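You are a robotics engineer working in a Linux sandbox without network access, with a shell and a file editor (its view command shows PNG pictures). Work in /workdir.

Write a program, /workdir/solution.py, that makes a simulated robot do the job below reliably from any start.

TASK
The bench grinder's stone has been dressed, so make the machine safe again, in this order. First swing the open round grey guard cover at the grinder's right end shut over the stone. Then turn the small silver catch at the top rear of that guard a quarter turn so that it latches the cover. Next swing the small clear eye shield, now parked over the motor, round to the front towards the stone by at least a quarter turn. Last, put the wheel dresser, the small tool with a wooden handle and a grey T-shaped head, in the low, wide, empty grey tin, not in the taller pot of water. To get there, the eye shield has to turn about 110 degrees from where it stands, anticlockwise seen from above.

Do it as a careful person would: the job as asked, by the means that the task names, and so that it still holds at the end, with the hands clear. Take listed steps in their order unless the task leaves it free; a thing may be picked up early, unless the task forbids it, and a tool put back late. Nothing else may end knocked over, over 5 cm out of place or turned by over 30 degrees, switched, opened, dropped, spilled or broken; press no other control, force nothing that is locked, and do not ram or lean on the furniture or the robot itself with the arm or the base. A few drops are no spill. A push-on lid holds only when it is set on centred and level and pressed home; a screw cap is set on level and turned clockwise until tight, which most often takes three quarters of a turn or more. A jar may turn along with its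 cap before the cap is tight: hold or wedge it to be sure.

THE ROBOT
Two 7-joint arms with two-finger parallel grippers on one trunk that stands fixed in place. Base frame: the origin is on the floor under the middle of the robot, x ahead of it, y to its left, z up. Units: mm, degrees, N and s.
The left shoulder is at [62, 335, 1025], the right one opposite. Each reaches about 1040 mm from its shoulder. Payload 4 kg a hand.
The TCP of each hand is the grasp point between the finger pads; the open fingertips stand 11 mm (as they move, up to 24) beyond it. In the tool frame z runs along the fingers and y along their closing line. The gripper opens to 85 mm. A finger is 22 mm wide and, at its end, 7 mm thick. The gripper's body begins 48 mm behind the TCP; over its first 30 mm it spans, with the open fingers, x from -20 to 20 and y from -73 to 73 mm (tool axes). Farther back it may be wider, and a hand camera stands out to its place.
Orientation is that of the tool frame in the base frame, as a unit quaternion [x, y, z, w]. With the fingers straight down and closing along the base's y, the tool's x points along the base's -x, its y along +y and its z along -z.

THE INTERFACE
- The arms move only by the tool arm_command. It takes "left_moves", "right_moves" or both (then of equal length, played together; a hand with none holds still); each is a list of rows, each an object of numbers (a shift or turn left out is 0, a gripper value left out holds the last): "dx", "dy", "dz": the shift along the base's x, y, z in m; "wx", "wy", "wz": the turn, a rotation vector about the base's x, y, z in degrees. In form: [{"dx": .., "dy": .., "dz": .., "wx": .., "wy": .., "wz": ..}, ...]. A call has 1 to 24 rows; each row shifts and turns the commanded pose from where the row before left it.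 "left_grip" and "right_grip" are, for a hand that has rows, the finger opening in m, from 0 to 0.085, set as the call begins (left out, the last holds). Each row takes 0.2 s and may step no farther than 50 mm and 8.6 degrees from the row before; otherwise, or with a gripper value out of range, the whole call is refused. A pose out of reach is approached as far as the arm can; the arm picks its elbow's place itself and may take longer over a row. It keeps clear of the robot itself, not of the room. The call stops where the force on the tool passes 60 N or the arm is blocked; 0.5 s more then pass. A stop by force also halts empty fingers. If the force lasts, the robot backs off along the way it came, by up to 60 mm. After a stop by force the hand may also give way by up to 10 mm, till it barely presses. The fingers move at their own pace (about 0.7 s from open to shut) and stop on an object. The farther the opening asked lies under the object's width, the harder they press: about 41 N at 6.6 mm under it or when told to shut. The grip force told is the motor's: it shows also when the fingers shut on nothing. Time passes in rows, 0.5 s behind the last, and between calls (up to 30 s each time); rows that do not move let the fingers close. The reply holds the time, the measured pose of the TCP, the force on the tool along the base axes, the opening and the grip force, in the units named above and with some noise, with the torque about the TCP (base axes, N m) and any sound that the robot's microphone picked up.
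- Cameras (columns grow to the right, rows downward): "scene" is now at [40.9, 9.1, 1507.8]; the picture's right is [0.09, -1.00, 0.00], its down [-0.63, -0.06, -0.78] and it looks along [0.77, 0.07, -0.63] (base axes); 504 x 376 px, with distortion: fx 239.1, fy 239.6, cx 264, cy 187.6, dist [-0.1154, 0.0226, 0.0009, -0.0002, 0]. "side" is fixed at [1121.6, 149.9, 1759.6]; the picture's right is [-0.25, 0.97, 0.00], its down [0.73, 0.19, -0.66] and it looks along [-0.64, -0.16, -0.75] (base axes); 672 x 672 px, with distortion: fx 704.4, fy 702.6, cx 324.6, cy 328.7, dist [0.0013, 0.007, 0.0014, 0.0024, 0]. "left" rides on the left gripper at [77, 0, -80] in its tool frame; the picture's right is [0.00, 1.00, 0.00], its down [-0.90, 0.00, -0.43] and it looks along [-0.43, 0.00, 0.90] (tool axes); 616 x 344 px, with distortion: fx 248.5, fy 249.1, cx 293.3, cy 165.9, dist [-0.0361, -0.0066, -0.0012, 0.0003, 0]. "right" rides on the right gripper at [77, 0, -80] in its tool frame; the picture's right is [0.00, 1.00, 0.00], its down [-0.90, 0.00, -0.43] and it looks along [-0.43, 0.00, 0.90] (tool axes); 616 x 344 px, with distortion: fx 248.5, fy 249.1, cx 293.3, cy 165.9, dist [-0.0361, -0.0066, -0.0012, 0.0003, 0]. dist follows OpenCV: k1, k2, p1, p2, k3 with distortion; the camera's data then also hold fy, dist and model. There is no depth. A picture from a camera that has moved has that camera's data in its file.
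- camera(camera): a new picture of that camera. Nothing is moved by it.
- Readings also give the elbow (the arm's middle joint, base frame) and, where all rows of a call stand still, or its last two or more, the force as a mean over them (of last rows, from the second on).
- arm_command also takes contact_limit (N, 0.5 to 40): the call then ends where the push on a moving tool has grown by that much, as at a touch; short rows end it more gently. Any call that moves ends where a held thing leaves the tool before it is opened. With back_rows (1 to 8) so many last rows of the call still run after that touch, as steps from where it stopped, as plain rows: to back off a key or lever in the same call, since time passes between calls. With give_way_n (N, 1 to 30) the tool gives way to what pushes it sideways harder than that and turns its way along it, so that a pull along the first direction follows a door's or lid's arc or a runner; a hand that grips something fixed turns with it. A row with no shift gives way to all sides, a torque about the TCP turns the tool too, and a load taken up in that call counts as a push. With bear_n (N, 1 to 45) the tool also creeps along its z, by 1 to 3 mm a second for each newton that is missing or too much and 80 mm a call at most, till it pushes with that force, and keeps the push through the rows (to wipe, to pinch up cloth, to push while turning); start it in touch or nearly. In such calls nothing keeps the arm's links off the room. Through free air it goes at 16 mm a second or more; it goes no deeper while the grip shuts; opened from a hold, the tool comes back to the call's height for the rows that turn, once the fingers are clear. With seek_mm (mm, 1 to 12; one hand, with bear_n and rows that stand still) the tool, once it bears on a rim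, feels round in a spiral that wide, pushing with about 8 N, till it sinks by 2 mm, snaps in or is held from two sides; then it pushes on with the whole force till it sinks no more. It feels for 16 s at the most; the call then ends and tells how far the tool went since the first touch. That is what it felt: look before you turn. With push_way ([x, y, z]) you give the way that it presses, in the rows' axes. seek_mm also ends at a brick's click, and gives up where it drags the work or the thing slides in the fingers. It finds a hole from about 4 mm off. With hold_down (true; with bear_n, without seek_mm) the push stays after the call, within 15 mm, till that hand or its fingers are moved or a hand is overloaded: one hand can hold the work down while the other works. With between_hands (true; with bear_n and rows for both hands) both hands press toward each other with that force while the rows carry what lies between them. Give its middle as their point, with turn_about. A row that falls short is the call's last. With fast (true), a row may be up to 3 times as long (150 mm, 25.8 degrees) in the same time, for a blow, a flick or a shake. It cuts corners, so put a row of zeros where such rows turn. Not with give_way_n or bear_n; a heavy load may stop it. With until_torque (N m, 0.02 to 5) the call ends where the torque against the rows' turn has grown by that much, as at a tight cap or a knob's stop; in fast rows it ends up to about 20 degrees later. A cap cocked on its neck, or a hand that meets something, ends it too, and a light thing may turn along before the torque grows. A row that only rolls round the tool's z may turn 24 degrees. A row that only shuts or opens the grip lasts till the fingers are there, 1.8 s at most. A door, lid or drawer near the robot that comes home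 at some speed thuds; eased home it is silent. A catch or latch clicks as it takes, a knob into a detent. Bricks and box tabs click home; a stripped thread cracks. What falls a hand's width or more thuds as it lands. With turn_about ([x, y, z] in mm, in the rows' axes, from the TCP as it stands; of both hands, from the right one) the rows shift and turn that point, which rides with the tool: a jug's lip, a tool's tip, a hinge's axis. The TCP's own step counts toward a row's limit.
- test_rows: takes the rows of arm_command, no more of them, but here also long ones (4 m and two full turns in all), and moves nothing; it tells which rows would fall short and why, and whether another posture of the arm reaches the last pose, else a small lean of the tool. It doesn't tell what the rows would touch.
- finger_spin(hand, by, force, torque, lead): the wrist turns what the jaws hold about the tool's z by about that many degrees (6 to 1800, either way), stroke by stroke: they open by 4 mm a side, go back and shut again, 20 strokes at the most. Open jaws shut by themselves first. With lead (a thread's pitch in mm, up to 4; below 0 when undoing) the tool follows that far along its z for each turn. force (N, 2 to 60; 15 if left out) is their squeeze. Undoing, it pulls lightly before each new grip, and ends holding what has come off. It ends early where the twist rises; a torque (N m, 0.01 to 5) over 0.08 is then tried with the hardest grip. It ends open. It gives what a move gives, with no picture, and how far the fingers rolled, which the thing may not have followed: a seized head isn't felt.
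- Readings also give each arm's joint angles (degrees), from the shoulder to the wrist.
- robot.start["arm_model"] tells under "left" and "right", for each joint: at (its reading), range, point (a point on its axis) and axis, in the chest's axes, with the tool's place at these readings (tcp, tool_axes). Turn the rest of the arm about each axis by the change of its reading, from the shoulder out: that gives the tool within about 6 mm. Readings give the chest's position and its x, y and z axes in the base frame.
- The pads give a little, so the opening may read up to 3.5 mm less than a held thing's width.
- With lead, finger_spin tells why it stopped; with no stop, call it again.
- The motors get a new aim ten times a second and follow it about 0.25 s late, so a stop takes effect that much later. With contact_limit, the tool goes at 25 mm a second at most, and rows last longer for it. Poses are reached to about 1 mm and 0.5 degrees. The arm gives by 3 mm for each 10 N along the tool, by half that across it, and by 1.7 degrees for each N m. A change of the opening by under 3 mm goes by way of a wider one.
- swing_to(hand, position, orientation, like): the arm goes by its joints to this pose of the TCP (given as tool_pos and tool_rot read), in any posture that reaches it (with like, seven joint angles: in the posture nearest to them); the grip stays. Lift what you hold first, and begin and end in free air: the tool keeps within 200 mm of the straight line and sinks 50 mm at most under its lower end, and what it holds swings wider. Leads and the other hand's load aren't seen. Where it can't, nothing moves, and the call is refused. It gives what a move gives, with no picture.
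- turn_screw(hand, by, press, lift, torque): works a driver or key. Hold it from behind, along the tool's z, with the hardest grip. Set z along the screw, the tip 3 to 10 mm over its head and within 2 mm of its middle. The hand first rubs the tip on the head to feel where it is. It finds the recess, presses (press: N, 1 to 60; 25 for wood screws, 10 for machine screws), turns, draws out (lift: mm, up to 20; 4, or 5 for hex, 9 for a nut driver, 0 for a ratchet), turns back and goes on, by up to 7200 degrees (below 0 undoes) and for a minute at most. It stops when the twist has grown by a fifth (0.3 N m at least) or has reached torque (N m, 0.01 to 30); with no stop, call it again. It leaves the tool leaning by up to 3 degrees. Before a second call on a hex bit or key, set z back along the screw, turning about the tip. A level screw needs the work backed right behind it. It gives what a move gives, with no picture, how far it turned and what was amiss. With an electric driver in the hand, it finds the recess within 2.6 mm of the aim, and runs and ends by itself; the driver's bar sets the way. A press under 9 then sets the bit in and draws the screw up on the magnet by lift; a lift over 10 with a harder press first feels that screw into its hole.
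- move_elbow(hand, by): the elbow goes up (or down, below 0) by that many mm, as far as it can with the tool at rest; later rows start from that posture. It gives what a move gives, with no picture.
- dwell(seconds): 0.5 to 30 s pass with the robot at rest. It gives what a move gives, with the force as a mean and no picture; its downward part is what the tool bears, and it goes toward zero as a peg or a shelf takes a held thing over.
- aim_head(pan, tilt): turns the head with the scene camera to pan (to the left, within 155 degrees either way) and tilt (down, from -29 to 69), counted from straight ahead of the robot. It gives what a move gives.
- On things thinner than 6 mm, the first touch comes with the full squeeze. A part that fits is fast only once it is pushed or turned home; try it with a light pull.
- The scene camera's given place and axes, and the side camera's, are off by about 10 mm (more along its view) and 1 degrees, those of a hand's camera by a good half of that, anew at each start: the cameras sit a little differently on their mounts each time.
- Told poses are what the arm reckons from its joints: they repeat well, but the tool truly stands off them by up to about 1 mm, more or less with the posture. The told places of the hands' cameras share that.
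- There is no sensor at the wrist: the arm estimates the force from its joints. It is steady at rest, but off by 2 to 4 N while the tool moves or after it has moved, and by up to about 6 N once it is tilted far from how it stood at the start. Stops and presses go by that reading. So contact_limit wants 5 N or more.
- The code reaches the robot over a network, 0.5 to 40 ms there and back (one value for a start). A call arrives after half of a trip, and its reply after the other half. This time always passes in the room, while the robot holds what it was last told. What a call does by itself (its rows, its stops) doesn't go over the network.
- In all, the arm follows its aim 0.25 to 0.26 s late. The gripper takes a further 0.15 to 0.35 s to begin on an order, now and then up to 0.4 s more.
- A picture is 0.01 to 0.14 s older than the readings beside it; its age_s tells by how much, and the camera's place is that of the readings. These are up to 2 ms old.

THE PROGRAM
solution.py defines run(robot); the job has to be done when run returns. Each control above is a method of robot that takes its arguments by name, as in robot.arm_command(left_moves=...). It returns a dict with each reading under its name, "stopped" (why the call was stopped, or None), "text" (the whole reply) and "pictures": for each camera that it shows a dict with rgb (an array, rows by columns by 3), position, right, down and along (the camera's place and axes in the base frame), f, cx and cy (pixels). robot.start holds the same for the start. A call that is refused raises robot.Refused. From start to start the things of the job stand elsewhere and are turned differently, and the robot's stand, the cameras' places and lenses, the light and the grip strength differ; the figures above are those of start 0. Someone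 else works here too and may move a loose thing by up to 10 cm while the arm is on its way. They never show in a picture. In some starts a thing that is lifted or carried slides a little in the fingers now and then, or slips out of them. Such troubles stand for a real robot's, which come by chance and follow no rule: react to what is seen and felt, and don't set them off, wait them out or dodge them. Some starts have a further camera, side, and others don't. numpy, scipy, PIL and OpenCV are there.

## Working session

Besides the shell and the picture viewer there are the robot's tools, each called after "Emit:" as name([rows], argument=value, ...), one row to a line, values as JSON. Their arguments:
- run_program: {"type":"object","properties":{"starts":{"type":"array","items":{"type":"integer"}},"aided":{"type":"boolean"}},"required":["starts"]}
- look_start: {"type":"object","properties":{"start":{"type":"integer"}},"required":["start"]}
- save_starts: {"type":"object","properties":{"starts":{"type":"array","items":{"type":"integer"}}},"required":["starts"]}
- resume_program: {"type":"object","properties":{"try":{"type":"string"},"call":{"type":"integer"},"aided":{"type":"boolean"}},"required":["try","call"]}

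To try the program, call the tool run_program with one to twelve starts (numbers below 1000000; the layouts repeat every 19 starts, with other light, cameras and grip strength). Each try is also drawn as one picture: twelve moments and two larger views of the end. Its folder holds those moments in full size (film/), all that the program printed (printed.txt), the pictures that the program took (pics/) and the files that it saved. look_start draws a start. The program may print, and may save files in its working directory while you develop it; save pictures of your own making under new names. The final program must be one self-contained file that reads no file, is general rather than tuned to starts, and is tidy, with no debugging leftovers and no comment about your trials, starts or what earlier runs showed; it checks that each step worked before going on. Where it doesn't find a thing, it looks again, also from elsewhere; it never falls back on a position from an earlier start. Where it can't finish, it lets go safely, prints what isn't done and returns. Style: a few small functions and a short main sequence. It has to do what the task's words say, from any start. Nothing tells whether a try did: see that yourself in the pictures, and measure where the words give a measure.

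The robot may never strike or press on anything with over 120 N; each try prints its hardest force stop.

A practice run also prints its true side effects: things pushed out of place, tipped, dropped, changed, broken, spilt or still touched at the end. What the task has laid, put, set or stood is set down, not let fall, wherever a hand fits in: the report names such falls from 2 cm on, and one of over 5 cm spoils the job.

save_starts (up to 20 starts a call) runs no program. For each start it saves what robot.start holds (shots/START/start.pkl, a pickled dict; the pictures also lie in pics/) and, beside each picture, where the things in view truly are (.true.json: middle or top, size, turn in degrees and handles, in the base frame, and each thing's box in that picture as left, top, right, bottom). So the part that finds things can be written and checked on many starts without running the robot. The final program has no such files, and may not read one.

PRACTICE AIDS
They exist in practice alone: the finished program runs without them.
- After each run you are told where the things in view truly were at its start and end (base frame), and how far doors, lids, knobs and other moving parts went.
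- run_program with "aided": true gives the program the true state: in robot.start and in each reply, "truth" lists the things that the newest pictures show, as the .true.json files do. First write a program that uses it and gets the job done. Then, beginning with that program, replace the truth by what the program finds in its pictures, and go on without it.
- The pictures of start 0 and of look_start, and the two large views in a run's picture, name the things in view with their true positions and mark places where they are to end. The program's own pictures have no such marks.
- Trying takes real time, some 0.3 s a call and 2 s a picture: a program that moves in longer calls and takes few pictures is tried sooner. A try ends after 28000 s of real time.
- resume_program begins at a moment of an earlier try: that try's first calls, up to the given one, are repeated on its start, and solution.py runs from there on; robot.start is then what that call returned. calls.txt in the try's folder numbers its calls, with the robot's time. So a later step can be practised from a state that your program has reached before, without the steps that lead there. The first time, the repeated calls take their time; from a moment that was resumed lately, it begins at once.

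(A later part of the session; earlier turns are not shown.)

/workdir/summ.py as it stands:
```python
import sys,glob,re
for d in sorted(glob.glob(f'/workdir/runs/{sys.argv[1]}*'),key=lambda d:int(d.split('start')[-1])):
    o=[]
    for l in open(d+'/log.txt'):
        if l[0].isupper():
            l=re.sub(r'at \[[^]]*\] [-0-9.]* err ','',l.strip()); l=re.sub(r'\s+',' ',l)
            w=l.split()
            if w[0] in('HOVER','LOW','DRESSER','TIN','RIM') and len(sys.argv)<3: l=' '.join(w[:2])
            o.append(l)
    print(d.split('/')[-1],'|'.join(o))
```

```bash
cd /workdir && ls && ls runs | tail -20 && python summ.py 010 && cat runs/010_start15/log.txt
```

```text
cal.pkl
dbg13.py
dry.py
dry2.py
e1.py
e2.py
e3.py
e4.py
lib.py
log.txt
meas.py
mk.sh
mont.py
off.py
pics
runs
shots
show.py
solution.py
src
src_old1
start0
summ.py
t1.py
t10.py
t2.py
t3.py
t4.py
t5.py
t6.py
t7.py
t8.py
t9.py
tr.py
v
vis.py
006_start14
006_start6
006_start7
008_start13
009_start1
009_start16
009_start18
009_start26
009_start3
009_start9
010_start10
010_start15
010_start16
010_start17
010_start19
010_start21
010_start25
010_start4
010_start5
010_start8
010_start4 GRINDER 0.85 [-0.3 0.2 -0.8 -0.5]|COVER gap 1.0 True|CATCH 3.5 91.5|SHIELD 109.5 0.89|TIN 0.80|INSIDE 0.46|DRESSER 0.96|WAY right -2.4 z [-34.2 0. -94. ] flip False|HOVER 0.91|LOW 0.87|HELD 0.78 [ 0.4 0.7 -0.9 -0.1 0.2 0.4]|RIM 0.73|INSIDE 0.84
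010_start5 GRINDER 0.85 [ 0.2 -1.4 -0.5 -0.5]|COVER gap -0.7 True|CATCH 3.2 91.2|SHIELD 112.0 0.88|TIN 0.86|INSIDE 0.41|DRESSER 0.91|WAY right -3.8 z [-17.4 0. -98.5] flip False|HOVER 0.88|LOW 0.82|HELD 0.84 [ 0.8 1.5 -0.3 -0.1 0.1 0. ]|RIM 0.70|INSIDE 0.84
010_start8 GRINDER 0.86 [ 1.9 -0.7 -1.2 -0.2]|COVER gap 0.7 True|CATCH 3.1 91.1|SHIELD 111.5 0.89|TIN 0.81|INSIDE 0.47|DRESSER 0.88|WAY right -3.8 z [-17.4 0. -98.5] flip False|HOVER 0.88|LOW 0.51|FAILED the dresser is not where it was seen|TIN 0.81|INSIDE 0.47|DRESSER 0.93|WAY right -3.8 z [-17.4 0. -98.5] flip False|HOVER 0.89|LOW 0.88|HELD 0.80 [ 0.9 2.5 -0.7 -0. 0.1 -0.4]|RIM 0.65|INSIDE 0.81
010_start10 GRINDER 0.88 [-0. -0.7 -1.2 -0.5]|COVER gap -0.0 True|CATCH 3.5 91.2|SHIELD 112.8 0.89|TIN 0.86|INSIDE 0.45|DRESSER 0.93|WAY left -3.6 z [ 0. 0. -100.] flip False|HOVER 0.87|LOW 0.82|HELD 0.77 [ 1.8 -1.7 -1.7 -0.3 0.1 -0.3]|RIM 0.60|INSIDE 0.83
010_start15 GRINDER 0.88 [-0.1 0.5 -0.5 -0.3]|COVER gap 0.9 True|CATCH 3.1 90.5|SHIELD 109.7 0.94|TIN 0.88|INSIDE 0.47|DRESSER 0.93|WAY right -3.0 z [-17.4 0. -98.5] flip False|HOVER 0.90|LOW 0.83|FAILED the dresser has not come up with the fingers|TIN 0.89|INSIDE 0.47|DRESSER 0.92|WAY right -3.0 z [-17.4 0. -98.5] flip False|HOVER 0.90|LOW 0.24|FAILED the dresser is not where it was seen|TIN 0.88|INSIDE 0.47|DRESSER 0.93|WAY right -3.0 z [-17.4 0. -98.5] flip False|HOVER 0.88|LOW 0.80|HELD 0.71 [-0.7 -0.5 -0. -0.1 -0.1 -0. ]|DRESSER 0.90|FAILED the tin is out of reach|TIN 0.89|INSIDE 0.47|DRESSER 0.90|WAY right -3.0 z [-17.4 0. -98.5] flip False|HOVER 0.90|LOW 0.86|HELD 0.80 [-1.1 -0.7 -0.1 -0.1 0. 0.2]|DRESSER 0.89|FAILED the tin is out of reach|TIN 0.88|INSIDE 0.47|DRESSER 0.90|WAY right -4.1 z [ 0. 0. -100.] flip False|HOVER 0.89|LOW 0.85|HELD 0.75 [-0.8 -0.5 0.2 -0. -0.1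 0.1]|FAILED the right arm met something on its way|TIN 0.89|INSIDE 0.47|DRESSER 0.88|WAY right -3.0 z [-17.4 0. -98.5] flip False|HOVER 0.90|LOW 0.85|HELD 0.75 [ -0.2 -0.4 1. -0.1 -164.2 0.1]|FAILED the dresser has come down on something else
010_start16 GRINDER 0.85 [-0.5 -1.2 -0.8 -0.5]|COVER gap 0.0 True|CATCH 3.0 91.2|SHIELD 113.0 0.91|TIN 0.84|INSIDE 0.48|DRESSER 0.91|WAY right -4.1 z [ 0. 0. -100.] flip False|HOVER 0.78|LOW 0.63|HELD 0.66 [-0.9 0.5 -0.2 0.1 -0.1 -0.3]|RIM 0.75|INSIDE 0.81
010_start17 GRINDER 0.86 [-0.4 -3.1 0.2 -0.5]|COVER gap -1.0 True|CATCH 3.2 91.0|SHIELD 115.0 0.83|TIN 0.85|INSIDE 0.46|DRESSER 0.93|WAY right -3.8 z [-17.4 0. -98.5] flip False|HOVER 0.88|LOW 0.86|FAILED the dresser is not where it was seen|TIN 0.85|INSIDE 0.47|DRESSER 0.93|WAY right -3.8 z [-17.4 0. -98.5] flip False|HOVER 0.85|LOW 0.82|HELD 0.80 [ 0.4 2. 0.7 -0. 0. -0.4]|RIM 0.69|INSIDE 0.84
010_start19 GRINDER 0.82 [-0.2 -1.6 0. -0.5]|COVER gap -0.7 True|CATCH 3.1 91.3|SHIELD 112.8 0.89|TIN 0.79|INSIDE 0.38|DRESSER 0.93|WAY right -4.1 z [ 0. 0. -100.] flip False|HOVER 0.83|LOW 0.75|HELD 0.68 [ 1.2 -0.2 0.4 -0. 0.2 0.4]|FAILED the right arm met something on its way|TIN 0.79|INSIDE 0.39|DRESSER 0.88|WAY right -4.1 z [ 0. 0. -100.] flip False|HOVER 0.84|LOW 0.73|HELD 0.73 [ 1.9 -0.6 -0.6 0. 0.2 -0.1]|RIM 0.61|INSIDE 0.81
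010_start21 GRINDER 0.86 [-0.1 -1.2 0.5 -0.2]|COVER gap -1.0 True|CATCH 3.5 91.6|SHIELD 114.0 0.83|TIN 0.84|INSIDE 0.44|DRESSER 0.87|WAY left -3.3 z [-17.4 0. -98.5] flip False|HOVER 0.84|LOW 0.49|FAILED the dresser is not where it was seen|TIN 0.84|INSIDE 0.45|DRESSER 0.95|WAY left -3.3 z [-17.4 0. -98.5] flip False|HOVER 0.89|LOW 0.84|HELD 0.76 [ 1.3 1.1 0.6 -0.1 0. 0.2]|RIM 0.74|INSIDE 0.82
010_start25 GRINDER 0.86 [-0.1 -2. -0.8 -0.5]|COVER gap -0.1 True|CATCH 3.1 91.2|SHIELD 111.2 0.84|TIN 0.76|INSIDE 0.44|DRESSER 0.92|WAY left -1.3 z [-17.4 -13.7 -97.5] flip False|HOVER 0.86|LOW 0.76|FAILED the dresser has not come up with the fingers|TIN 0.76|INSIDE 0.43|DRESSER 0.91|WAY left -1.3 z [-17.4 -13.7 -97.5] flip False|HOVER 0.86|LOW 0.76|HELD 0.75 [ 0.3 -0.1 -0.2 -6.2 -13.1 -1.1]|RIM 0.64|INSIDE 0.84
  l swing [-49  11   0  65   0 105   4] 8.1 [-156.5  543.6  234.2] err 0.3 0.1 F [0.8, 2.9, 1.5] w 85.1 0.0 q [-46  10   4  65  -1 105   4]   [85.0, 90.0, 0.0]
  r swing [ -7  -7   0 120 -78  60 105] 12.7 [ -25.1 -181.6  234.6] err 0.6 0.2 F [-2.2, 2.4, -1.8] w 85.1 0.1 q [ -5  -8   2 120 -78  60 105]   [85.0, 90.0, 0.0]
  r move 13.5 [ -25.3 -181.3  233.8] err 0.7 0.3 F [-2.4, 2.4, -1.9] w 85.1 0.0 q [ -5  -7   2 120 -78  60 105]   [85.0, 90.0, 0.0]
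  look right None [([559.0, -356.0, 869.0], -173.0, 0), ([788.0, -40.0, 891.0], 104.0, 0)]
  r swing [-72   9   0 107 -60 108 125] 17.1 [-103.7 -511.1  237.4] err 0.5 0.1 F [-2.3, 1.6, -1.5] w 85.1 0.1 q [-68   9   4 107 -60 109 126]   [85.0, 90.0, 0.0]
  r move 17.8 [-103.7 -511.2  237.4] err 0.5 0.1 F [-1.7, 1.6, -1.2] w 85.1 0.1 q [-68   9   5 107 -60 109 126]   [85.0, 90.0, 0.0]
  look right None [([559.0, -356.0, 869.0], -173.0, 0), ([788.0, -40.0, 891.0], 104.0, 0)]
learn 4 242 [ 2.9  3.9  3.8  0.2  0.2 -0.4]
rough 0.94 at [468.3  66.3 975.8] 1.8 err [-0.7 -4.7  0.8  1.8]
rough2 0.93 at [469.9  70.7 973.2] 1.2 err [ 0.9 -0.3 -1.8  1.2]
  r swing [  20  -25    0  140 -107   32  119] 23.9 [-116.4 -129.5  234.2] err 0.3 0.3 F [-1.3, 3.7, -0.1] w 85.1 0.1 q [  16  -25   -2  140 -106   34  118]   [85.0, 90.0, 0.0]
  r move 25.2 [ -94.1 -108.7  144.9] err 0.3 0.3 F [-2.0, 2.2, -2.2] w 85.1 0.1 q [  14  -13  -10  140 -110   28  123]   [85.0, 90.0, 0.0]
  look right None [([559.0, -356.0, 869.0], -173.0, 0), ([788.0, -40.0, 891.0], 104.0, 0)]
  r move 26.4 [-116.5 -129.2  235.2] err 0.9 0.4 F [-2.8, 2.8, -1.1] w 85.1 0.2 q [  16  -25   -2  139 -105   34  117]   [85.0, 90.0, 0.0]
  r swing [  5  -2   0 107 -63  65  98] 29.3 [ -43.7 -121.5  234.3] err 0.4 0.1 F [-0.9, 1.8, -1.7] w 85.1 0.1 q [  7  -2   2 107 -63  64  98]   [85.0, 90.0, 0.0]
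  r move 30.2 [ -29.4 -108.5  173.5] err 1.2 0.2 F [-1.6, 2.4, -0.6] w 85.1 0.1 q [  9   4   0 107 -59  60  95]   [85.0, 90.0, 0.0]
  look right None [([559.0, -356.0, 869.0], -173.0, 0), ([788.0, -40.0, 891.0], 104.0, 0)]
  r move 31.2 [ -43.4 -121.7  234.9] err 0.9 0.2 F [-1.9, 2.3, -1.4] w 85.1 0.1 q [  7  -2   2 106 -62  64  97]   [85.0, 90.0, 0.0]
  r swing [-11  26   0  94 -74 102 136] 33.8 [   3.2 -184.1  234.7] err 0.7 0.2 F [-3.7, 2.9, -2.2] w 85.1 0.1 q [-13  26  -2  93 -74 101 135]   [85.0, 90.0, 0.0]
  r move 35.1 [  29.9 -169.4  115.9] err 0.3 0.3 F [-3.1, 3.4, -0.8] w 85.1 0.1 q [ -8  37   0  93 -69  95 133]   [85.0, 90.0, 0.0]
  look right None [([559.0, -356.0, 869.0], -173.0, 0), ([788.0, -40.0, 891.0], 104.0, 0)]
learn 7 876 [ 0.1  0.3  0.3 -0.1  0.4 -0.3]
GRINDER 0.88 at [468.9  71.5 974.5] -0.3 err [-0.1  0.5 -0.5 -0.3]
  r move 37.6 [   2.  -184.7  234.6] err 0.8 0.4 F [-3.2, 1.9, -0.2] w 85.1 0.1 q [-13  26  -2  94 -74 101 135]   [85.0, 90.0, 0.0]
  r swing [ -7  25   0  77 -65  86 113] 39.5 [ 100.1 -179.5  234.3] err 0.5 0.4 F [-2.7, 1.7, -1.8] w 85.1 0.1 q [ -6  25   2  77 -66  87 113]   [85.0, 90.0, 0.0]
reach the cover right
  r grip 41.2 [ 100.  -179.1  234.4]  F [-2.8, 2.1, -0.9] w 0.0 33.4 q [ -6  25   2  77 -66  87 112]   [85.0, 90.0, 0.0]
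  r move 46.4 [-31.8 -33.9  56.7] err 0.5 0.1 F [-2.5, 2.1, -1.0] w 0.0 33.7 q [ 10  24  -6 112 -76  57 127]   [3.3, 90.0, 0.0]
  r move 48.7 [-32.6 -26.5  56.5] err 11.4 0.1 F [-2.3, 2.0, -0.6] w 0.0 34.8 q [ 10  24  -7 111 -76  56 127] stopped in row 9 (right hand): the force on the tool changed by as much as was asked; the commanded pose now lies on the row's line, as far along as the tool got  [-0.0, 90.0, 0.0]
COVER gap 0.9 True
  r move 49.6 [-32.2 -65.1  76.8] err 0.4 0.1 F [-2.0, 2.5, -2.8] w 0.0 33.3 q [  6  21  -5 112 -72  61 125]   [-0.0, 90.0, 0.0]
  r move 51.2 [-57.1 -88.  234.4] err 0.6 0.6 F [-1.1, 1.1, -2.6] w 0.0 33.6 q [ -1   6  -5 112 -78  73 128]   [-0.0, 90.0, 0.0]
  refused [ -1.2   5.6  -4.9 111.5 -78.2  73.4 128. ] [  2.6  32.1   0.  102.6  82.2 -95.1  21.8]
  r move 57.7 [ 135.9 -100.8  246.9] err 106.4 23.4 F [-3.9, 1.4, -0.5] w 0.0 33.6 q [ -38   81 -106  102   53    5   98]   [-0.0, 90.0, 0.0]
  r move 59.0 [ 33.4 -73.8 234.1] err 0.7 0.3 F [-2.5, 1.9, -1.0] w 0.0 33.6 q [ -31   95 -120  101   41   29  108]   [-0.0, 90.0, 0.0]
reach the catch right
  r grip 60.9 [ 34.6 -73.7 234. ]  F [-4.3, 3.6, -1.0] w 19.9 0.0 q [ -31   95 -120  101   41   29  108]   [-0.0, 90.0, 0.0]
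  r move 62.4 [ 58.5 -55.7  82. ] err 1.4 0.5 F [-4.3, 2.4, 0.1] w 19.9 0.0 q [ -32  101 -107  101   43   30  106]   [-0.0, 90.0, 0.0]
  r move 63.9 [ 58.5 -31.   82.8] err 1.1 0.4 F [-4.0, 1.9, -0.8] w 19.9 0.1 q [ -30  100 -106  100   44   27  106]   [-0.0, 90.0, 0.0]
  r grip 65.3 [ 58.3 -31.1  82.6]  F [-3.1, 1.9, -1.3] w 2.8 40.6 q [ -30  100 -106  100   44   27  105]   [-0.0, 89.8, 0.0]
  r move 69.0 [ 57.7 -31.3  82.5] err 0.4 1.5 F [-4.0, 2.0, -1.0] w 3.1 41.1 q [-32  89 -92 100   4  21  49]   [-0.0, -0.0, 0.0]
CATCH 3.1 90.5
  r grip 70.1 [ 57.7 -31.3  82.4]  F [-3.6, 2.2, -1.3] w 19.9 0.0 q [-32  89 -92 100   3  21  48]   [-0.0, -0.0, 0.0]
  r move 70.8 [ 58.3 -61.4  82.8] err 0.8 0.2 F [-2.8, 2.0, -1.8] w 19.9 0.0 q [-36  89 -92 101   3  24  48]   [-0.0, -0.0, 0.0]
  r move 72.2 [ 34.8 -78.9 234.8] err 0.9 0.3 F [-2.9, 3.1, -1.6] w 19.9 0.0 q [ -37   84 -106  101    2   24   50]   [-0.0, -0.0, 0.0]
  r swing [ 61  32   0  42  27  85 -60] 79.4 [ 15.1  80.5 234.6] err 0.4 0.4 F [-1.2, 1.4, 1.1] w 19.9 0.1 q [ 60  32  -2  43  28  85 -61]   [-0.0, -0.0, 0.0]
reach the eye shield right
  r grip 80.5 [ 15.1  80.6 234.2]  F [-1.6, 1.2, -0.5] w 0.0 35.4 q [ 60  32  -2  42  29  85 -60]   [-0.0, -0.0, 0.0]
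  r move 81.4 [ 25.8  92.2 168.5] err 0.8 0.2 F [0.6, 0.9, 0.1] w 0.0 36.7 q [ 60  38  -2  43  28  84 -60]   [-0.0, -0.0, 0.0]
  r move 84.4 [ 25.8  92.1 109.4] err 1.3 0.4 F [1.0, 2.4, 3.7] w 0.0 36.7 q [ 60  37   0  55  27  74 -65]   [-0.0, -0.0, 1.7]
  r move 90.1 [-68.5 100.3 108.4] err 0.5 0.1 F [-0.9, 1.9, 0.8] w 0.0 36.5 q [ 70  32   1  64  28  75 -75]   [-0.0, -0.0, 108.7]
  r move 91.4 [-122.2   71.6  190.6] err 0.7 0.4 F [-0.7, 0.2, 1.7] w 0.0 36.5 q [ 74  25   0  60  29  86 -74]   [-0.0, -0.0, 108.7]
  look right None [([559.0, -356.0, 869.0], -173.0, 0), ([788.0, -40.0, 891.0], 104.0, 0)]
SHIELD 109.7 0.94
  r move 92.4 [-128.9   60.7  234. ] err 1.0 0.3 F [-0.7, 2.2, -0.7] w 0.0 36.1 q [ 76  21   0  60  30  87 -74]   [-0.0, -0.0, 108.7]
  r swing [26 22  0 61 12 60 -8] 96.5 [ 201.4 -156.4  234.1] err 0.4 0.2 F [-0.7, 1.0, 0.0] w 0.0 35.8 q [26 22 -1 61 12 60 -9]   [-0.0, -0.0, 108.7]
down right 60 0
  r grip 98.2 [ 201.4 -156.2  234.4]  F [-1.1, 1.3, 0.1] w 85.1 0.0 q [26 22 -1 61 12 60 -8]   [-0.0, -0.0, 108.7]
  r move 99.2 [ 211.8 -151.7  186.4] err 0.7 0.4 F [-2.3, 0.0, 0.9] w 85.1 0.1 q [26 26 -1 62 12 59 -8]   [-0.0, -0.0, 108.7]
  look right None [([559.0, -356.0, 869.0], -173.0, 0), ([788.0, -40.0, 891.0], 104.0, 0)]
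  r move 100.2 [ 236.5 -221.5  185.7] err 0.4 0.1 F [0.1, 1.0, 1.7] w 85.1 0.0 q [ 6 27 -8 61 -7 60  6]   [-0.0, -0.0, 108.7]
  look right None [([559.0, -356.0, 869.0], -173.0, 0), ([788.0, -40.0, 891.0], 104.0, 0)]
learn 9 1440 [-0.2 -0.2 -0.4 -0.1  0.4 -0.2]
TIN 0.88 at [787.2 -38.3 859.5] -0.3 err [-0.8  1.7]
INSIDE 0.47
  r move 105.3 [ 224.9 -224.5  233.7] err 0.8 0.3 F [-0.8, 1.7, -0.8] w 85.1 0.0 q [ 6 23 -8 61 -7 60  7]   [-0.0, -0.0, 108.7]
  r swing [ 24 -21   0 107  22  58 -24] 108.1 [ -54.  -350.6  234.8] err 0.5 0.3 F [-0.6, 2.2, 0.5] w 85.1 0.0 q [ 22 -21  -1 107  21  57 -23]   [-0.0, -0.0, 108.7]
down right 60 0
  r grip 108.8 [ -53.7 -350.3  234.6]  F [0.0, 1.4, 0.2] w 85.1 0.1 q [ 22 -21  -1 107  21  57 -23]   [-0.0, -0.0, 108.7]
  r move 109.8 [ -32.9 -347.   186.1] err 0.6 0.2 F [0.0, -0.3, -0.1] w 85.1 0.1 q [ 22 -14   2 107  18  57 -21]   [-0.0, -0.0, 108.7]
  look right None [([559.0, -356.0, 869.0], -173.0, 0), ([788.0, -40.0, 891.0], 104.0, 0)]
  r move 111.0 [ -28.6 -420.5  185.8] err 0.6 0.2 F [-0.1, 1.6, 0.6] w 85.1 0.2 q [ 25 -17  29 107  -3  55   7]   [-0.0, -0.0, 108.7]
  look right None [([559.0, -356.0, 869.0], -173.0, 0), ([788.0, -40.0, 891.0], 104.0, 0)]
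learn 11 3236 [ 0.1  0.5 -0.5 -0.   0.4 -0.2]
DRESSER 0.93 at [ 559.6 -354.   868.5] -173.0 err [-0.9 -2.  -0.5  0.   0.   0. ]
WAY right -3.0 z [-17.4   0.  -98.5] flip False
  r move 117.4 [ -50.4 -419.3  234.3] err 0.7 0.1 F [-0.6, 1.2, 0.2] w 85.1 0.1 q [ 23 -25  23 107   2  54   2]   [-0.0, -0.0, 108.7]
  r swing [-5 -3  0 90 -4 57 13] 119.3 [  61.7 -422.4  234.1] err 0.8 0.2 F [-2.6, 1.3, 0.5] w 85.1 0.2 q [-3 -3  2 90 -4 57 14]   [-0.0, -0.0, 108.7]
  r grip 120.1 [  61.3 -422.3  234.3]  F [-1.6, 1.3, 0.7] w 85.1 0.2 q [-3 -3  2 90 -4 57 14]   [-0.0, -0.0, 108.7]
  r move 121.8 [  96.1 -424.5   12.2] err 0.8 0.3 F [-0.7, 1.7, -0.2] w 85.1 0.2 q [-4 23  0 90 -2 57 12]   [-0.0, -0.0, 108.7]
  look right None [([559.0, -356.0, 869.0], -173.0, 0), ([788.0, -40.0, 891.0], 104.0, 0)]
HOVER 0.90 at [ 561.  -354.5  868.5] -173.2 err [-2.1 -1.2 -0.5  0.   0.  -0.2]
  r grip 123.2 [  95.  -423.9   12. ]  F [-0.9, 1.8, 0.3] w 40.3 0.1 q [-4 22  0 90 -2 57 12]   [-0.0, -0.0, 108.7]
  r move 124.1 [  96.8 -425.2  -62.8] err 0.3 0.3 F [-0.2, 1.1, -1.0] w 40.3 0.1 q [-4 28  0 97 -3 46 12]   [-0.0, -0.0, 108.7]
  look right None [([559.0, -356.0, 869.0], -173.0, 0), ([788.0, -40.0, 891.0], 104.0, 0)]
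LOW 0.83 at [ 560.1 -355.4  868.5] -173.2 err [-1.1 -0.5 -0.5  0.   0.  -0.2]
  r move 125.7 [  96.7 -424.3  -87.9] err 0.7 0.3 F [-0.6, 2.0, 0.2] w 40.3 0.0 q [-4 30  0 99 -3 41 12]   [-0.0, -0.0, 108.7]
  r grip 127.0 [  96.8 -424.5  -87.9]  F [-1.0, 1.8, -0.2] w 17.6 45.2 q [-4 30  0 99 -3 41 12]   [-0.0, -0.0, 108.7]
  r move 128.3 [  96.3 -424.2   12.7] err 1.0 0.2 F [-1.4, 3.7, 0.1] w 0.0 30.5 q [-4 23  0 90 -2 58 12]   [-0.0, -0.0, 108.7]
  look right None [([558.0, -360.0, 869.0], -177.0, 0), ([788.0, -40.0, 891.0], 104.0, 0)]
FAILED the dresser has not come up with the fingers
  r move 129.1 [  96.5 -424.4   14.5] err 222.4 25.6 F [-2.4, 1.5, 1.2] w 0.0 30.7 q [-4 23  0 90 -2 58 12] stopped in row 1 (right hand): the held thing left the tool; the commanded pose is now the measured one  [-0.0, -0.0, 108.7]
  r move 130.8 [  62.1 -424.   232.5] err 2.1 0.7 F [-1.8, 1.7, 1.1] w 0.0 30.1 q [-5 -3  0 90 -3 58 13]   [-0.0, -0.0, 108.7]
  r swing [26 22  0 61 12 60 -8] 132.9 [ 201.1 -155.2  233.6] err 1.6 0.4 F [-2.1, 2.7, 0.9] w 0.0 30.1 q [26 22 -1 61 13 60 -9]   [-0.0, -0.0, 108.7]
< truncated lines 162-238 >
... 218.0 [ -53.7 -351.   234.1]  F [0.3, 2.4, 1.6] w 85.1 0.0 q [ 22 -21  -1 107  21  57 -23]   [-0.0, -0.0, 108.7]
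  r move 218.9 [ -33.4 -348.   186.3] err 0.7 0.2 F [0.4, 1.7, 1.1] w 85.1 0.0 q [ 22 -14   2 107  18  57 -21]   [-0.0, -0.0, 108.7]
  look right None [([497.0, -130.0, 869.0], -155.0, 0), ([788.0, -40.0, 891.0], 104.0, 0)]
  r move 220.0 [ -29.1 -420.9  186.8] err 0.9 0.4 F [-1.1, 1.8, -0.7] w 85.1 0.0 q [ 25 -17  29 107  -3  54   7]   [-0.0, -0.0, 108.7]
  look right None [([497.0, -130.0, 869.0], -155.0, 0), ([788.0, -40.0, 891.0], 104.0, 0)]
DRESSER 0.90 at [ 498.5 -128.1  868.5] -154.5 err [-2.2 -1.1 -0.5  0.   0.   0.5]
FAILED the tin is out of reach
  r move 227.2 [ -50.1 -419.3  234.5] err 0.7 0.2 F [-1.4, 1.5, -2.4] w 85.1 0.1 q [ 22 -24  22 107   1  55   3]   [-0.0, -0.0, 108.7]
  r swing [26 22  0 61 12 60 -8] 230.0 [ 201.5 -156.4  234.2] err 0.5 0.3 F [-1.7, 2.0, 0.5] w 85.1 0.1 q [26 22  0 61 12 60 -8]   [-0.0, -0.0, 108.7]
down right 60 0
  r grip 230.8 [ 201.2 -156.7  234.7]  F [-2.3, 2.0, 0.3] w 85.1 0.1 q [26 22  0 61 12 60 -8]   [-0.0, -0.0, 108.7]
  r move 231.7 [ 212.4 -151.7  185.6] err 0.6 0.3 F [-1.1, 0.8, -0.3] w 85.1 0.0 q [26 26  0 62 12 59 -8]   [-0.0, -0.0, 108.7]
  look right None [([497.0, -130.0, 869.0], -155.0, 0), ([788.0, -40.0, 891.0], 104.0, 0)]
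  r move 232.8 [ 236.4 -221.7  185.6] err 0.4 0.3 F [-1.2, 0.9, 0.1] w 85.1 0.0 q [ 7 27 -8 60 -7 60  7]   [-0.0, -0.0, 108.7]
  look right None [([497.0, -130.0, 869.0], -155.0, 0), ([788.0, -40.0, 891.0], 104.0, 0)]
TIN 0.89 at [787.4 -38.6 859.5] -0.3 err [-0.6  1.4]
INSIDE 0.47
  r move 237.0 [ 224.4 -225.1  234.8] err 0.7 0.4 F [-2.6, 2.0, -0.4] w 85.1 0.0 q [ 6 23 -8 60 -8 60  7]   [-0.0, -0.0, 108.7]
  r swing [ 24 -21   0 107  22  58 -24] 239.8 [ -53.8 -351.   234.7] err 0.5 0.3 F [-1.6, 1.7, 1.2] w 85.1 0.2 q [ 22 -21   0 107  20  58 -23]   [-0.0, -0.0, 108.7]
down right 60 0
  r grip 240.5 [ -53.8 -351.   234.6]  F [-1.2, 1.3, 1.1] w 85.1 0.2 q [ 22 -21   0 107  20  58 -23]   [-0.0, -0.0, 108.7]
  r move 241.4 [ -33.4 -347.2  185.3] err 0.7 0.2 F [-0.4, 2.0, 0.5] w 85.1 0.2 q [ 22 -14   2 107  18  57 -21]   [-0.0, -0.0, 108.7]
  look right None [([497.0, -130.0, 869.0], -155.0, 0), ([788.0, -40.0, 891.0], 104.0, 0)]
  r move 242.5 [ -29.2 -420.6  186.4] err 0.6 0.5 F [-0.5, 1.1, -0.8] w 85.1 0.1 q [ 25 -17  29 108  -3  54   7]   [-0.0, -0.0, 108.7]
  look right None [([497.0, -130.0, 869.0], -155.0, 0), ([788.0, -40.0, 891.0], 104.0, 0)]
DRESSER 0.90 at [ 498.1 -128.2  868.5] -154.8 err [-1.8 -1.2 -0.5  0.   0.   0.2]
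WAY right -3.0 z [-17.4   0.  -98.5] flip False
  r move 249.7 [ -50.9 -420.4  234.4] err 0.8 0.2 F [-2.3, 0.9, -0.1] w 85.1 0.2 q [ 22 -24  22 107   1  54   3]   [-0.0, -0.0, 108.7]
  r swing [24 -6  0 94 -1 56  2] 251.6 [   2.  -211.8  234.1] err 0.5 0.3 F [-2.5, 1.9, 0.1] w 85.1 0.1 q [24 -6  0 93 -1 56  1]   [-0.0, -0.0, 108.7]
  r grip 252.3 [   1.9 -212.3  234.3]  F [-2.9, 2.1, -0.8] w 85.1 0.1 q [24 -6  0 94 -1 56  1]   [-0.0, -0.0, 108.7]
  r move 254.2 [  34.  -197.1   12. ] err 0.6 0.2 F [-1.3, 1.1, -0.3] w 85.1 0.0 q [24 20 -1 93  0 56  1]   [-0.0, -0.0, 108.7]
  look right None [([497.0, -130.0, 869.0], -155.0, 0), ([788.0, -40.0, 891.0], 104.0, 0)]
HOVER 0.90 at [ 498.8 -128.4  868.5] -154.8 err [-2.3 -0.7 -0.5  0.   0.   0.2]
  r grip 255.6 [  33.9 -197.3   12.2]  F [0.4, 1.6, 0.4] w 40.3 0.0 q [24 20 -1 94  0 56  1]   [-0.0, -0.0, 108.7]
  r move 256.5 [  34.4 -197.3  -62.9] err 0.3 0.1 F [-1.2, 0.8, -0.3] w 40.3 0.0 q [ 24  26  -1 101   0  44   0]   [-0.0, -0.0, 108.7]
  look right None [([497.0, -130.0, 869.0], -155.0, 0), ([788.0, -40.0, 891.0], 104.0, 0)]
LOW 0.86 at [ 497.9 -128.9  868.5] -154.8 err [-1.3 -0.7 -0.5  0.   0.   0.2]
  r move 258.1 [  34.5 -197.   -87.7] err 0.6 0.1 F [-0.9, 1.2, 1.4] w 40.3 0.1 q [ 24  28  -1 103   0  39   0]   [-0.0, -0.0, 108.7]
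  r grip 259.4 [  34.5 -197.2  -87.7]  F [-0.8, 1.3, 0.8] w 17.6 44.7 q [ 24  28  -1 103   0  39   0]   [-0.0, -0.0, 108.7]
  r move 260.6 [  33.3 -197.3   12.5] err 0.9 0.1 F [0.6, 2.1, -1.2] w 17.6 45.0 q [24 20 -1 94  0 56  0]   [-0.0, -0.0, 108.7]
  look right None [([496.0, -130.0, 969.0], -155.0, 0), ([788.0, -40.0, 891.0], 104.0, 0)]
HELD 0.80 at [ 496.7 -128.9  968.9] -154.8 err [-1.1 -0.7 -0.1 -0.1  0.   0.2]
  r move 262.4 [   2.6 -212.6  234.2] err 0.4 0.1 F [-0.1, -0.3, -2.4] w 17.6 44.9 q [22 -6 -2 94 -1 56  2]   [-0.0, -0.0, 108.7]
  r swing [24 -6  0 92 -1 58  2] 263.2 [   3.2 -212.3  233.9] err 0.8 0.3 F [-1.2, 2.9, -1.2] w 17.6 45.0 q [22 -6 -2 92 -2 58  2]   [-0.0, -0.0, 108.7]
  r move 265.0 [  35.7 -196.9   21.5] err 1.2 0.3 F [0.6, 2.1, -1.2] w 17.6 44.7 q [23 20 -2 92  1 58  0]   [-0.0, -0.0, 108.7]
  look right None [([498.0, -130.0, 973.0], -155.0, 3), ([788.0, -40.0, 891.0], 104.0, 0)]
  r move 270.4 [  35.  -197.3  -69.4] err 24.5 0.3 F [-2.0, 1.7, -0.9] w 17.6 44.7 q [ 24  26  -1 101   0  42   0]   [-0.0, -0.0, 108.7]
  r move 272.1 [  34.9 -197.   -82.9] err 11.0 0.3 F [-1.6, 1.2, 1.8] w 17.6 44.3 q [ 24  28  -1 102   1  40   0] stopped in row 6 (right hand): the force on the tool changed by as much as was asked; the commanded pose now lies on the row's line, as far along as the tool got  [-0.0, -0.0, 108.7]
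  r grip 273.2 [  34.9 -197.1  -82.9]  F [-1.7, 1.7, 1.7] w 35.6 0.1 q [ 24  28  -1 102   1  40   0]   [-0.0, -0.0, 108.7]
  r move 275.1 [  34.8 -197.5   22.3] err 0.6 0.4 F [-0.9, 1.7, -0.6] w 35.6 0.0 q [23 20 -1 92  0 58  1]   [-0.0, -0.0, 108.7]
  r move 276.9 [   2.5 -212.2  234.9] err 0.5 0.5 F [-0.1, 2.3, -0.5] w 35.6 0.1 q [21 -6 -2 92 -2 58  3]   [-0.0, -0.0, 108.7]
  r swing [ 24 -21   0 107  22  58 -24] 278.9 [ -54.1 -351.1  234.1] err 0.5 0.1 F [0.6, 1.7, 0.4] w 35.6 0.0 q [ 22 -21  -1 107  21  58 -24]   [-0.0, -0.0, 108.7]
down right 60 0
  r grip 280.4 [ -54.4 -351.1  234. ]  F [-0.6, 2.0, 0.4] w 85.1 0.0 q [ 22 -21  -1 107  21  57 -24]   [-0.0, -0.0, 108.7]
  r move 281.4 [ -33.4 -347.6  185.8] err 0.3 0.1 F [-1.3, 1.1, 0.1] w 85.1 0.1 q [ 22 -14   2 107  19  57 -21]   [-0.0, -0.0, 108.7]
  look right None [([497.0, -130.0, 869.0], -155.0, 0), ([788.0, -40.0, 891.0], 104.0, 0)]
  r move 282.7 [ -29.3 -421.1  186.4] err 0.6 0.1 F [-1.0, 0.4, 1.5] w 85.1 0.0 q [ 25 -17  29 107  -3  55   7]   [-0.0, -0.0, 108.7]
  look right None [([497.0, -130.0, 869.0], -155.0, 0), ([788.0, -40.0, 891.0], 104.0, 0)]
DRESSER 0.89 at [ 498.1 -128.   868.5] -154.5 err [-1.8 -1.3 -0.5  0.   0.   0.5]
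FAILED the tin is out of reach
  r move 289.8 [ -50.  -420.   235.3] err 0.9 0.2 F [-0.4, 4.2, -1.4] w 85.1 0.0 q [ 22 -24  22 107   1  54   3]   [-0.0, -0.0, 108.7]
  r swing [26 22  0 61 12 60 -8] 292.6 [ 201.1 -155.8  234.5] err 0.8 0.3 F [-0.5, 2.0, 0.4] w 85.1 0.0 q [26 22  0 61 12 60 -8]   [-0.0, -0.0, 108.7]
down right 60 0
  r grip 293.3 [ 201.  -156.2  234.4]  F [-2.1, 2.4, 0.9] w 85.1 0.1 q [26 22  0 61 12 60 -8]   [-0.0, -0.0, 108.7]
  r move 294.3 [ 211.8 -152.2  185.7] err 0.3 0.3 F [-2.0, 1.6, -0.2] w 85.1 0.0 q [26 26  0 62 12 60 -8]   [-0.0, -0.0, 108.7]
  look right None [([497.0, -130.0, 869.0], -155.0, 0), ([788.0, -40.0, 891.0], 104.0, 0)]
  r move 295.4 [ 236.7 -221.8  185.7] err 0.6 0.2 F [-0.7, 1.4, -0.5] w 85.1 0.1 q [ 7 27 -7 60 -7 60  6]   [-0.0, -0.0, 108.7]
  look right None [([497.0, -130.0, 869.0], -155.0, 0), ([788.0, -40.0, 891.0], 104.0, 0)]
TIN 0.88 at [787.9 -38.6 859.5] -0.3 err [-0.1  1.4]
INSIDE 0.47
  r move 299.5 [ 225.2 -224.3  235.1] err 0.9 0.4 F [-0.7, 2.0, -0.9] w 85.1 0.1 q [ 6 23 -8 60 -8 61  7]   [-0.0, -0.0, 108.7]
  r swing [ 24 -21   0 107  22  58 -24] 302.2 [ -54.5 -351.   234.7] err 0.5 0.4 F [-0.5, 1.6, 0.7] w 85.1 0.1 q [ 22 -21  -1 107  21  57 -24]   [-0.0, -0.0, 108.7]
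down right 60 0
  r grip 303.0 [ -54.1 -350.7  234.7]  F [-0.4, 2.1, -0.1] w 85.1 0.0 q [ 22 -21  -1 107  21  58 -24]   [-0.0, -0.0, 108.7]
  r move 303.9 [ -33.  -347.3  186.1] err 0.3 0.1 F [-0.9, 0.7, 0.9] w 85.1 0.1 q [ 22 -14   1 107  18  57 -21]   [-0.0, -0.0, 108.7]
  look right None [([497.0, -130.0, 869.0], -155.0, 0), ([788.0, -40.0, 891.0], 104.0, 0)]
  r move 305.0 [ -29.  -421.   186.5] err 0.6 0.5 F [0.0, 2.4, -0.2] w 85.1 0.1 q [ 25 -17  28 108  -3  54   7]   [-0.0, -0.0, 108.7]
  look right None [([497.0, -130.0, 869.0], -155.0, 0), ([788.0, -40.0, 891.0], 104.0, 0)]
DRESSER 0.90 at [ 498.2 -128.   868.5] -154.8 err [-1.9 -1.3 -0.5  0.   0.   0.2]
WAY right -4.1 z [   0.    0. -100.] flip False
  r move 308.5 [ -50.5 -420.6  234.3] err 0.7 0.1 F [-1.1, 1.0, -0.9] w 85.1 0.1 q [ 23 -25  23 107   2  54   2]   [-0.0, -0.0, 108.7]
  r swing [24  1  0 82 -1 71  1] 310.3 [   5.4 -209.5  234.1] err 0.9 0.1 F [-1.7, 0.7, 1.1] w 85.1 0.1 q [27  1  2 82  0 70  1]   [-0.0, -0.0, 108.7]
  r grip 311.1 [   5.6 -210.4  234.2]  F [-1.2, 1.8, 0.6] w 85.1 0.0 q [27  1  2 82  0 70  1]   [-0.0, -0.0, 108.7]
  r move 312.8 [  36.6 -195.3   11. ] err 0.6 0.3 F [-1.0, 1.4, 0.0] w 85.1 0.0 q [24 28  0 82  0 71  0]   [-0.0, -0.0, 108.7]
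  look right None [([497.0, -130.0, 869.0], -155.0, 0), ([788.0, -40.0, 891.0], 104.0, 0)]
HOVER 0.89 at [ 498.5 -128.7  868.5] -154.8 err [-1.9 -0.6 -0.5  0.   0.   0.2]
  r grip 314.2 [  36.  -195.8   10.4]  F [-0.7, 1.9, 0.4] w 40.3 0.0 q [24 27  0 82  0 71  0]   [-0.0, -0.0, 108.7]
  r move 315.1 [  37.1 -195.5  -64.2] err 0.9 0.2 F [-2.2, 2.0, -0.1] w 40.3 0.1 q [24 32 -1 89  0 59  0]   [-0.0, -0.0, 108.7]
  look right None [([497.0, -130.0, 869.0], -155.0, 0), ([788.0, -40.0, 891.0], 104.0, 0)]
LOW 0.85 at [ 498.  -129.4  868.5] -154.5 err [-1.2 -0.1 -0.5  0.   0.   0.5]
  r move 316.7 [  36.5 -196.2  -89.2] err 0.4 0.3 F [-0.3, 2.1, 1.0] w 40.3 0.0 q [24 34 -1 91  0 55  0]   [-0.0, -0.0, 108.7]
  r grip 318.0 [  36.5 -196.2  -89.1]  F [-1.9, 1.8, 0.5] w 17.6 44.5 q [24 34 -1 91  0 55  0]   [-0.0, -0.0, 108.7]
  r move 319.1 [  36.5 -195.5   11.2] err 1.0 0.2 F [-2.2, 1.7, -2.1] w 17.6 44.6 q [24 28 -1 82  0 71  0]   [-0.0, -0.0, 108.7]
  look right None [([497.0, -129.0, 969.0], -155.0, 0), ([788.0, -40.0, 891.0], 104.0, 0)]
HELD 0.75 at [ 497.5 -128.2  969.2] -154.9 err [-0.8 -0.5  0.2 -0.  -0.1  0.1]
  r move 321.0 [   5.5 -211.2  235.1] err 0.7 0.2 F [-0.4, 2.3, -1.2] w 17.6 44.4 q [22  1 -2 82  0 71  1]   [-0.0, -0.0, 108.7]
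  r swing [20 39  0 35 -6 63 11] 323.3 [ 237.5 -129.8  246.4] err 78.8 5.1 F [0.3, 2.5, -2.8] w 0.0 31.1 q [20 29 -2 48 -4 65  8] stopped (right hand): the held thing left the tool; the commanded pose is now the measured one ['heard: thud'] [-0.0, -0.0, 108.7]
FAILED the right arm met something on its way
  r swing [26 22  0 61 12 60 -8] 324.9 [ 200.3 -156.5  235.1] err 1.1 0.1 F [-2.1, 2.7, 1.0] w 0.0 31.2 q [26 22  0 61 12 60 -8]   [-0.0, -0.0, 108.7]
down right 60 0
  r grip 326.4 [ 201.3 -156.4  234.1]  F [-0.3, 2.3, 0.2] w 85.1 0.1 q [26 22  0 61 12 60 -8]   [-0.0, -0.0, 108.7]
  r move 327.5 [ 211.8 -152.2  185.8] err 0.3 0.1 F [-1.9, 1.7, 1.1] w 85.1 0.0 q [26 26  0 61 11 60 -8]   [-0.0, -0.0, 108.7]
  look right None [([552.0, -90.0, 869.0], 167.0, 163), ([788.0, -40.0, 891.0], 104.0, 0)]
  r move 328.6 [ 236.6 -222.   185.2] err 0.9 0.2 F [-1.0, 0.9, 0.1] w 85.1 0.1 q [ 7 27 -7 60 -7 60  6]   [-0.0, -0.0, 108.7]
  look right None [([552.0, -90.0, 869.0], 167.0, 163), ([788.0, -40.0, 891.0], 104.0, 0)]
TIN 0.89 at [787.7 -38.3 859.5] -0.3 err [-0.3  1.7]
INSIDE 0.47
  r move 332.4 [ 224.8 -224.6  234.9] err 0.5 0.4 F [-1.3, 2.0, -1.6] w 85.1 0.0 q [ 6 23 -8 61 -8 60  7]   [-0.0, -0.0, 108.7]
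  r swing [ 24 -21   0 107  22  58 -24] 335.2 [ -54.2 -350.7  234.8] err 0.4 0.2 F [-1.4, 2.4, 1.9] w 85.1 0.1 q [ 22 -21  -1 107  21  57 -24]   [-0.0, -0.0, 108.7]
down right 60 0
  r grip 335.9 [ -53.9 -350.5  234.7]  F [-0.4, 1.4, 1.7] w 85.1 0.1 q [ 22 -21  -1 107  21  57 -24]   [-0.0, -0.0, 108.7]
  r move 336.9 [ -33.7 -348.   185.9] err 0.7 0.1 F [-1.4, 1.5, 1.3] w 85.1 0.0 q [ 22 -14   1 107  19  57 -21]   [-0.0, -0.0, 108.7]
  look right None [([552.0, -90.0, 869.0], 167.0, 163), ([788.0, -40.0, 891.0], 104.0, 0)]
  r move 338.0 [ -29.4 -421.1  186.3] err 0.6 0.2 F [-1.1, 0.9, -0.4] w 85.1 0.0 q [ 25 -17  28 107  -3  54   7]   [-0.0, -0.0, 108.7]
  look right None [([552.0, -90.0, 869.0], 167.0, 163), ([788.0, -40.0, 891.0], 104.0, 0)]
DRESSER 0.88 at [553.4 -88.7 868.5] 167.0 err [   1.1   -1.6    0.2   -0.  -163.     0. ]
WAY right -3.0 z [-17.4   0.  -98.5] flip False
  r move 344.8 [ -49.7 -419.7  234.7] err 0.7 0.1 F [-0.9, 1.4, 0.5] w 85.1 0.1 q [ 23 -24  23 107   2  54   2]   [-0.0, -0.0, 108.7]
  r swing [ 31   7   0  77   9  65 -47] 348.0 [  61.7 -173.6  234.5] err 0.6 0.3 F [-1.2, 1.2, -0.4] w 85.1 0.0 q [ 32   7   2  78   9  65 -47]   [-0.0, -0.0, 108.7]
  r grip 348.8 [  61.5 -174.4  235. ]  F [-1.2, 1.9, -0.4] w 85.1 0.1 q [ 32   7   2  78   9  65 -46]   [-0.0, -0.0, 108.7]
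  r move 350.5 [  89.4 -160.5   13. ] err 1.0 0.2 F [-0.2, 3.0, 0.6] w 85.1 0.0 q [ 29  31   0  77   7  66 -45]   [-0.0, -0.0, 108.7]
  look right None [([552.0, -90.0, 869.0], 167.0, 163), ([788.0, -40.0, 891.0], 104.0, 0)]
HOVER 0.90 at [553.6 -89.  868.5] 167.0 err [   1.4   -1.4    0.1   -0.  -163.     0. ]
  r grip 351.9 [  89.2 -161.    12.2]  F [1.7, 2.4, 0.7] w 40.0 0.1 q [ 29  31   0  77   7  66 -45]   [-0.0, -0.0, 108.7]
  r move 352.9 [  89.3 -161.1  -63. ] err 0.2 0.2 F [-1.6, 2.1, 0.9] w 40.0 0.0 q [ 30  34   0  85   8  54 -46]   [-0.0, -0.0, 108.7]
  look right None [([552.0, -90.0, 869.0], 167.0, 163), ([788.0, -40.0, 891.0], 104.0, 0)]
LOW 0.85 at [553.7 -89.5 868.5] 167.0 err [   1.6   -0.9    0.    -0.  -163.     0. ]
  r move 354.5 [  89.6 -161.3  -87.7] err 0.6 0.1 F [-0.5, 2.2, 0.7] w 40.0 0.1 q [ 30  36   1  87   8  50 -47]   [-0.0, -0.0, 108.7]
  r grip 355.7 [  89.5 -161.3  -87.9]  F [-0.3, 2.1, 0.8] w 17.9 44.5 q [ 30  36   1  87   8  50 -47]   [-0.0, -0.0, 108.7]
  r move 356.8 [  88.7 -161.1   11.7] err 0.6 0.2 F [-2.1, 1.1, -1.8] w 17.9 44.2 q [ 30  30   0  77   7  65 -45]   [-0.0, -0.0, 108.7]
  look right None [([552.0, -89.0, 969.0], 167.0, 164), ([788.0, -40.0, 891.0], 104.0, 0)]
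HELD 0.75 at [551.6 -88.5 968.1] 167.1 err [  -0.2   -0.4    1.    -0.1 -164.2    0.1]
  r move 358.6 [  61.4 -174.2  234.2] err 0.6 0.3 F [0.2, 0.9, -1.4] w 17.9 44.7 q [ 30   7   0  77   9  66 -46]   [-0.0, -0.0, 108.7]
  r swing [24 -6  0 92 -1 58  2] 361.8 [   2.6 -211.7  234.7] err 0.5 0.1 F [-1.2, 2.1, -0.7] w 17.9 45.4 q [26 -6  2 92 -1 58  1]   [-0.0, -0.0, 108.7]
  r move 363.5 [  35. -197.   22.] err 0.4 0.1 F [-1.0, 2.2, -0.9] w 17.9 45.3 q [25 20  1 92 -1 58  2]   [-0.0, -0.0, 108.7]
  look right None [([498.0, -129.0, 979.0], -155.0, 164), ([788.0, -40.0, 891.0], 104.0, 0)]
  r move 367.8 [  34.8 -196.7  -41.8] err 52.1 0.1 F [-1.4, 2.2, -1.1] w 0.0 36.1 q [25 24  1 99 -1 47  1] stopped in row 19 (right hand): the held thing left the tool; the commanded pose is now the measured one  [-0.0, -0.0, 108.7]
FAILED the dresser has come down on something else
  r move 369.8 [  17.5 -205.   234.8] err 0.6 0.2 F [-1.7, 1.6, 0.1] w 0.0 36.9 q [24 -6  0 95 -1 50  2]   [-0.0, -0.0, 108.7]
```

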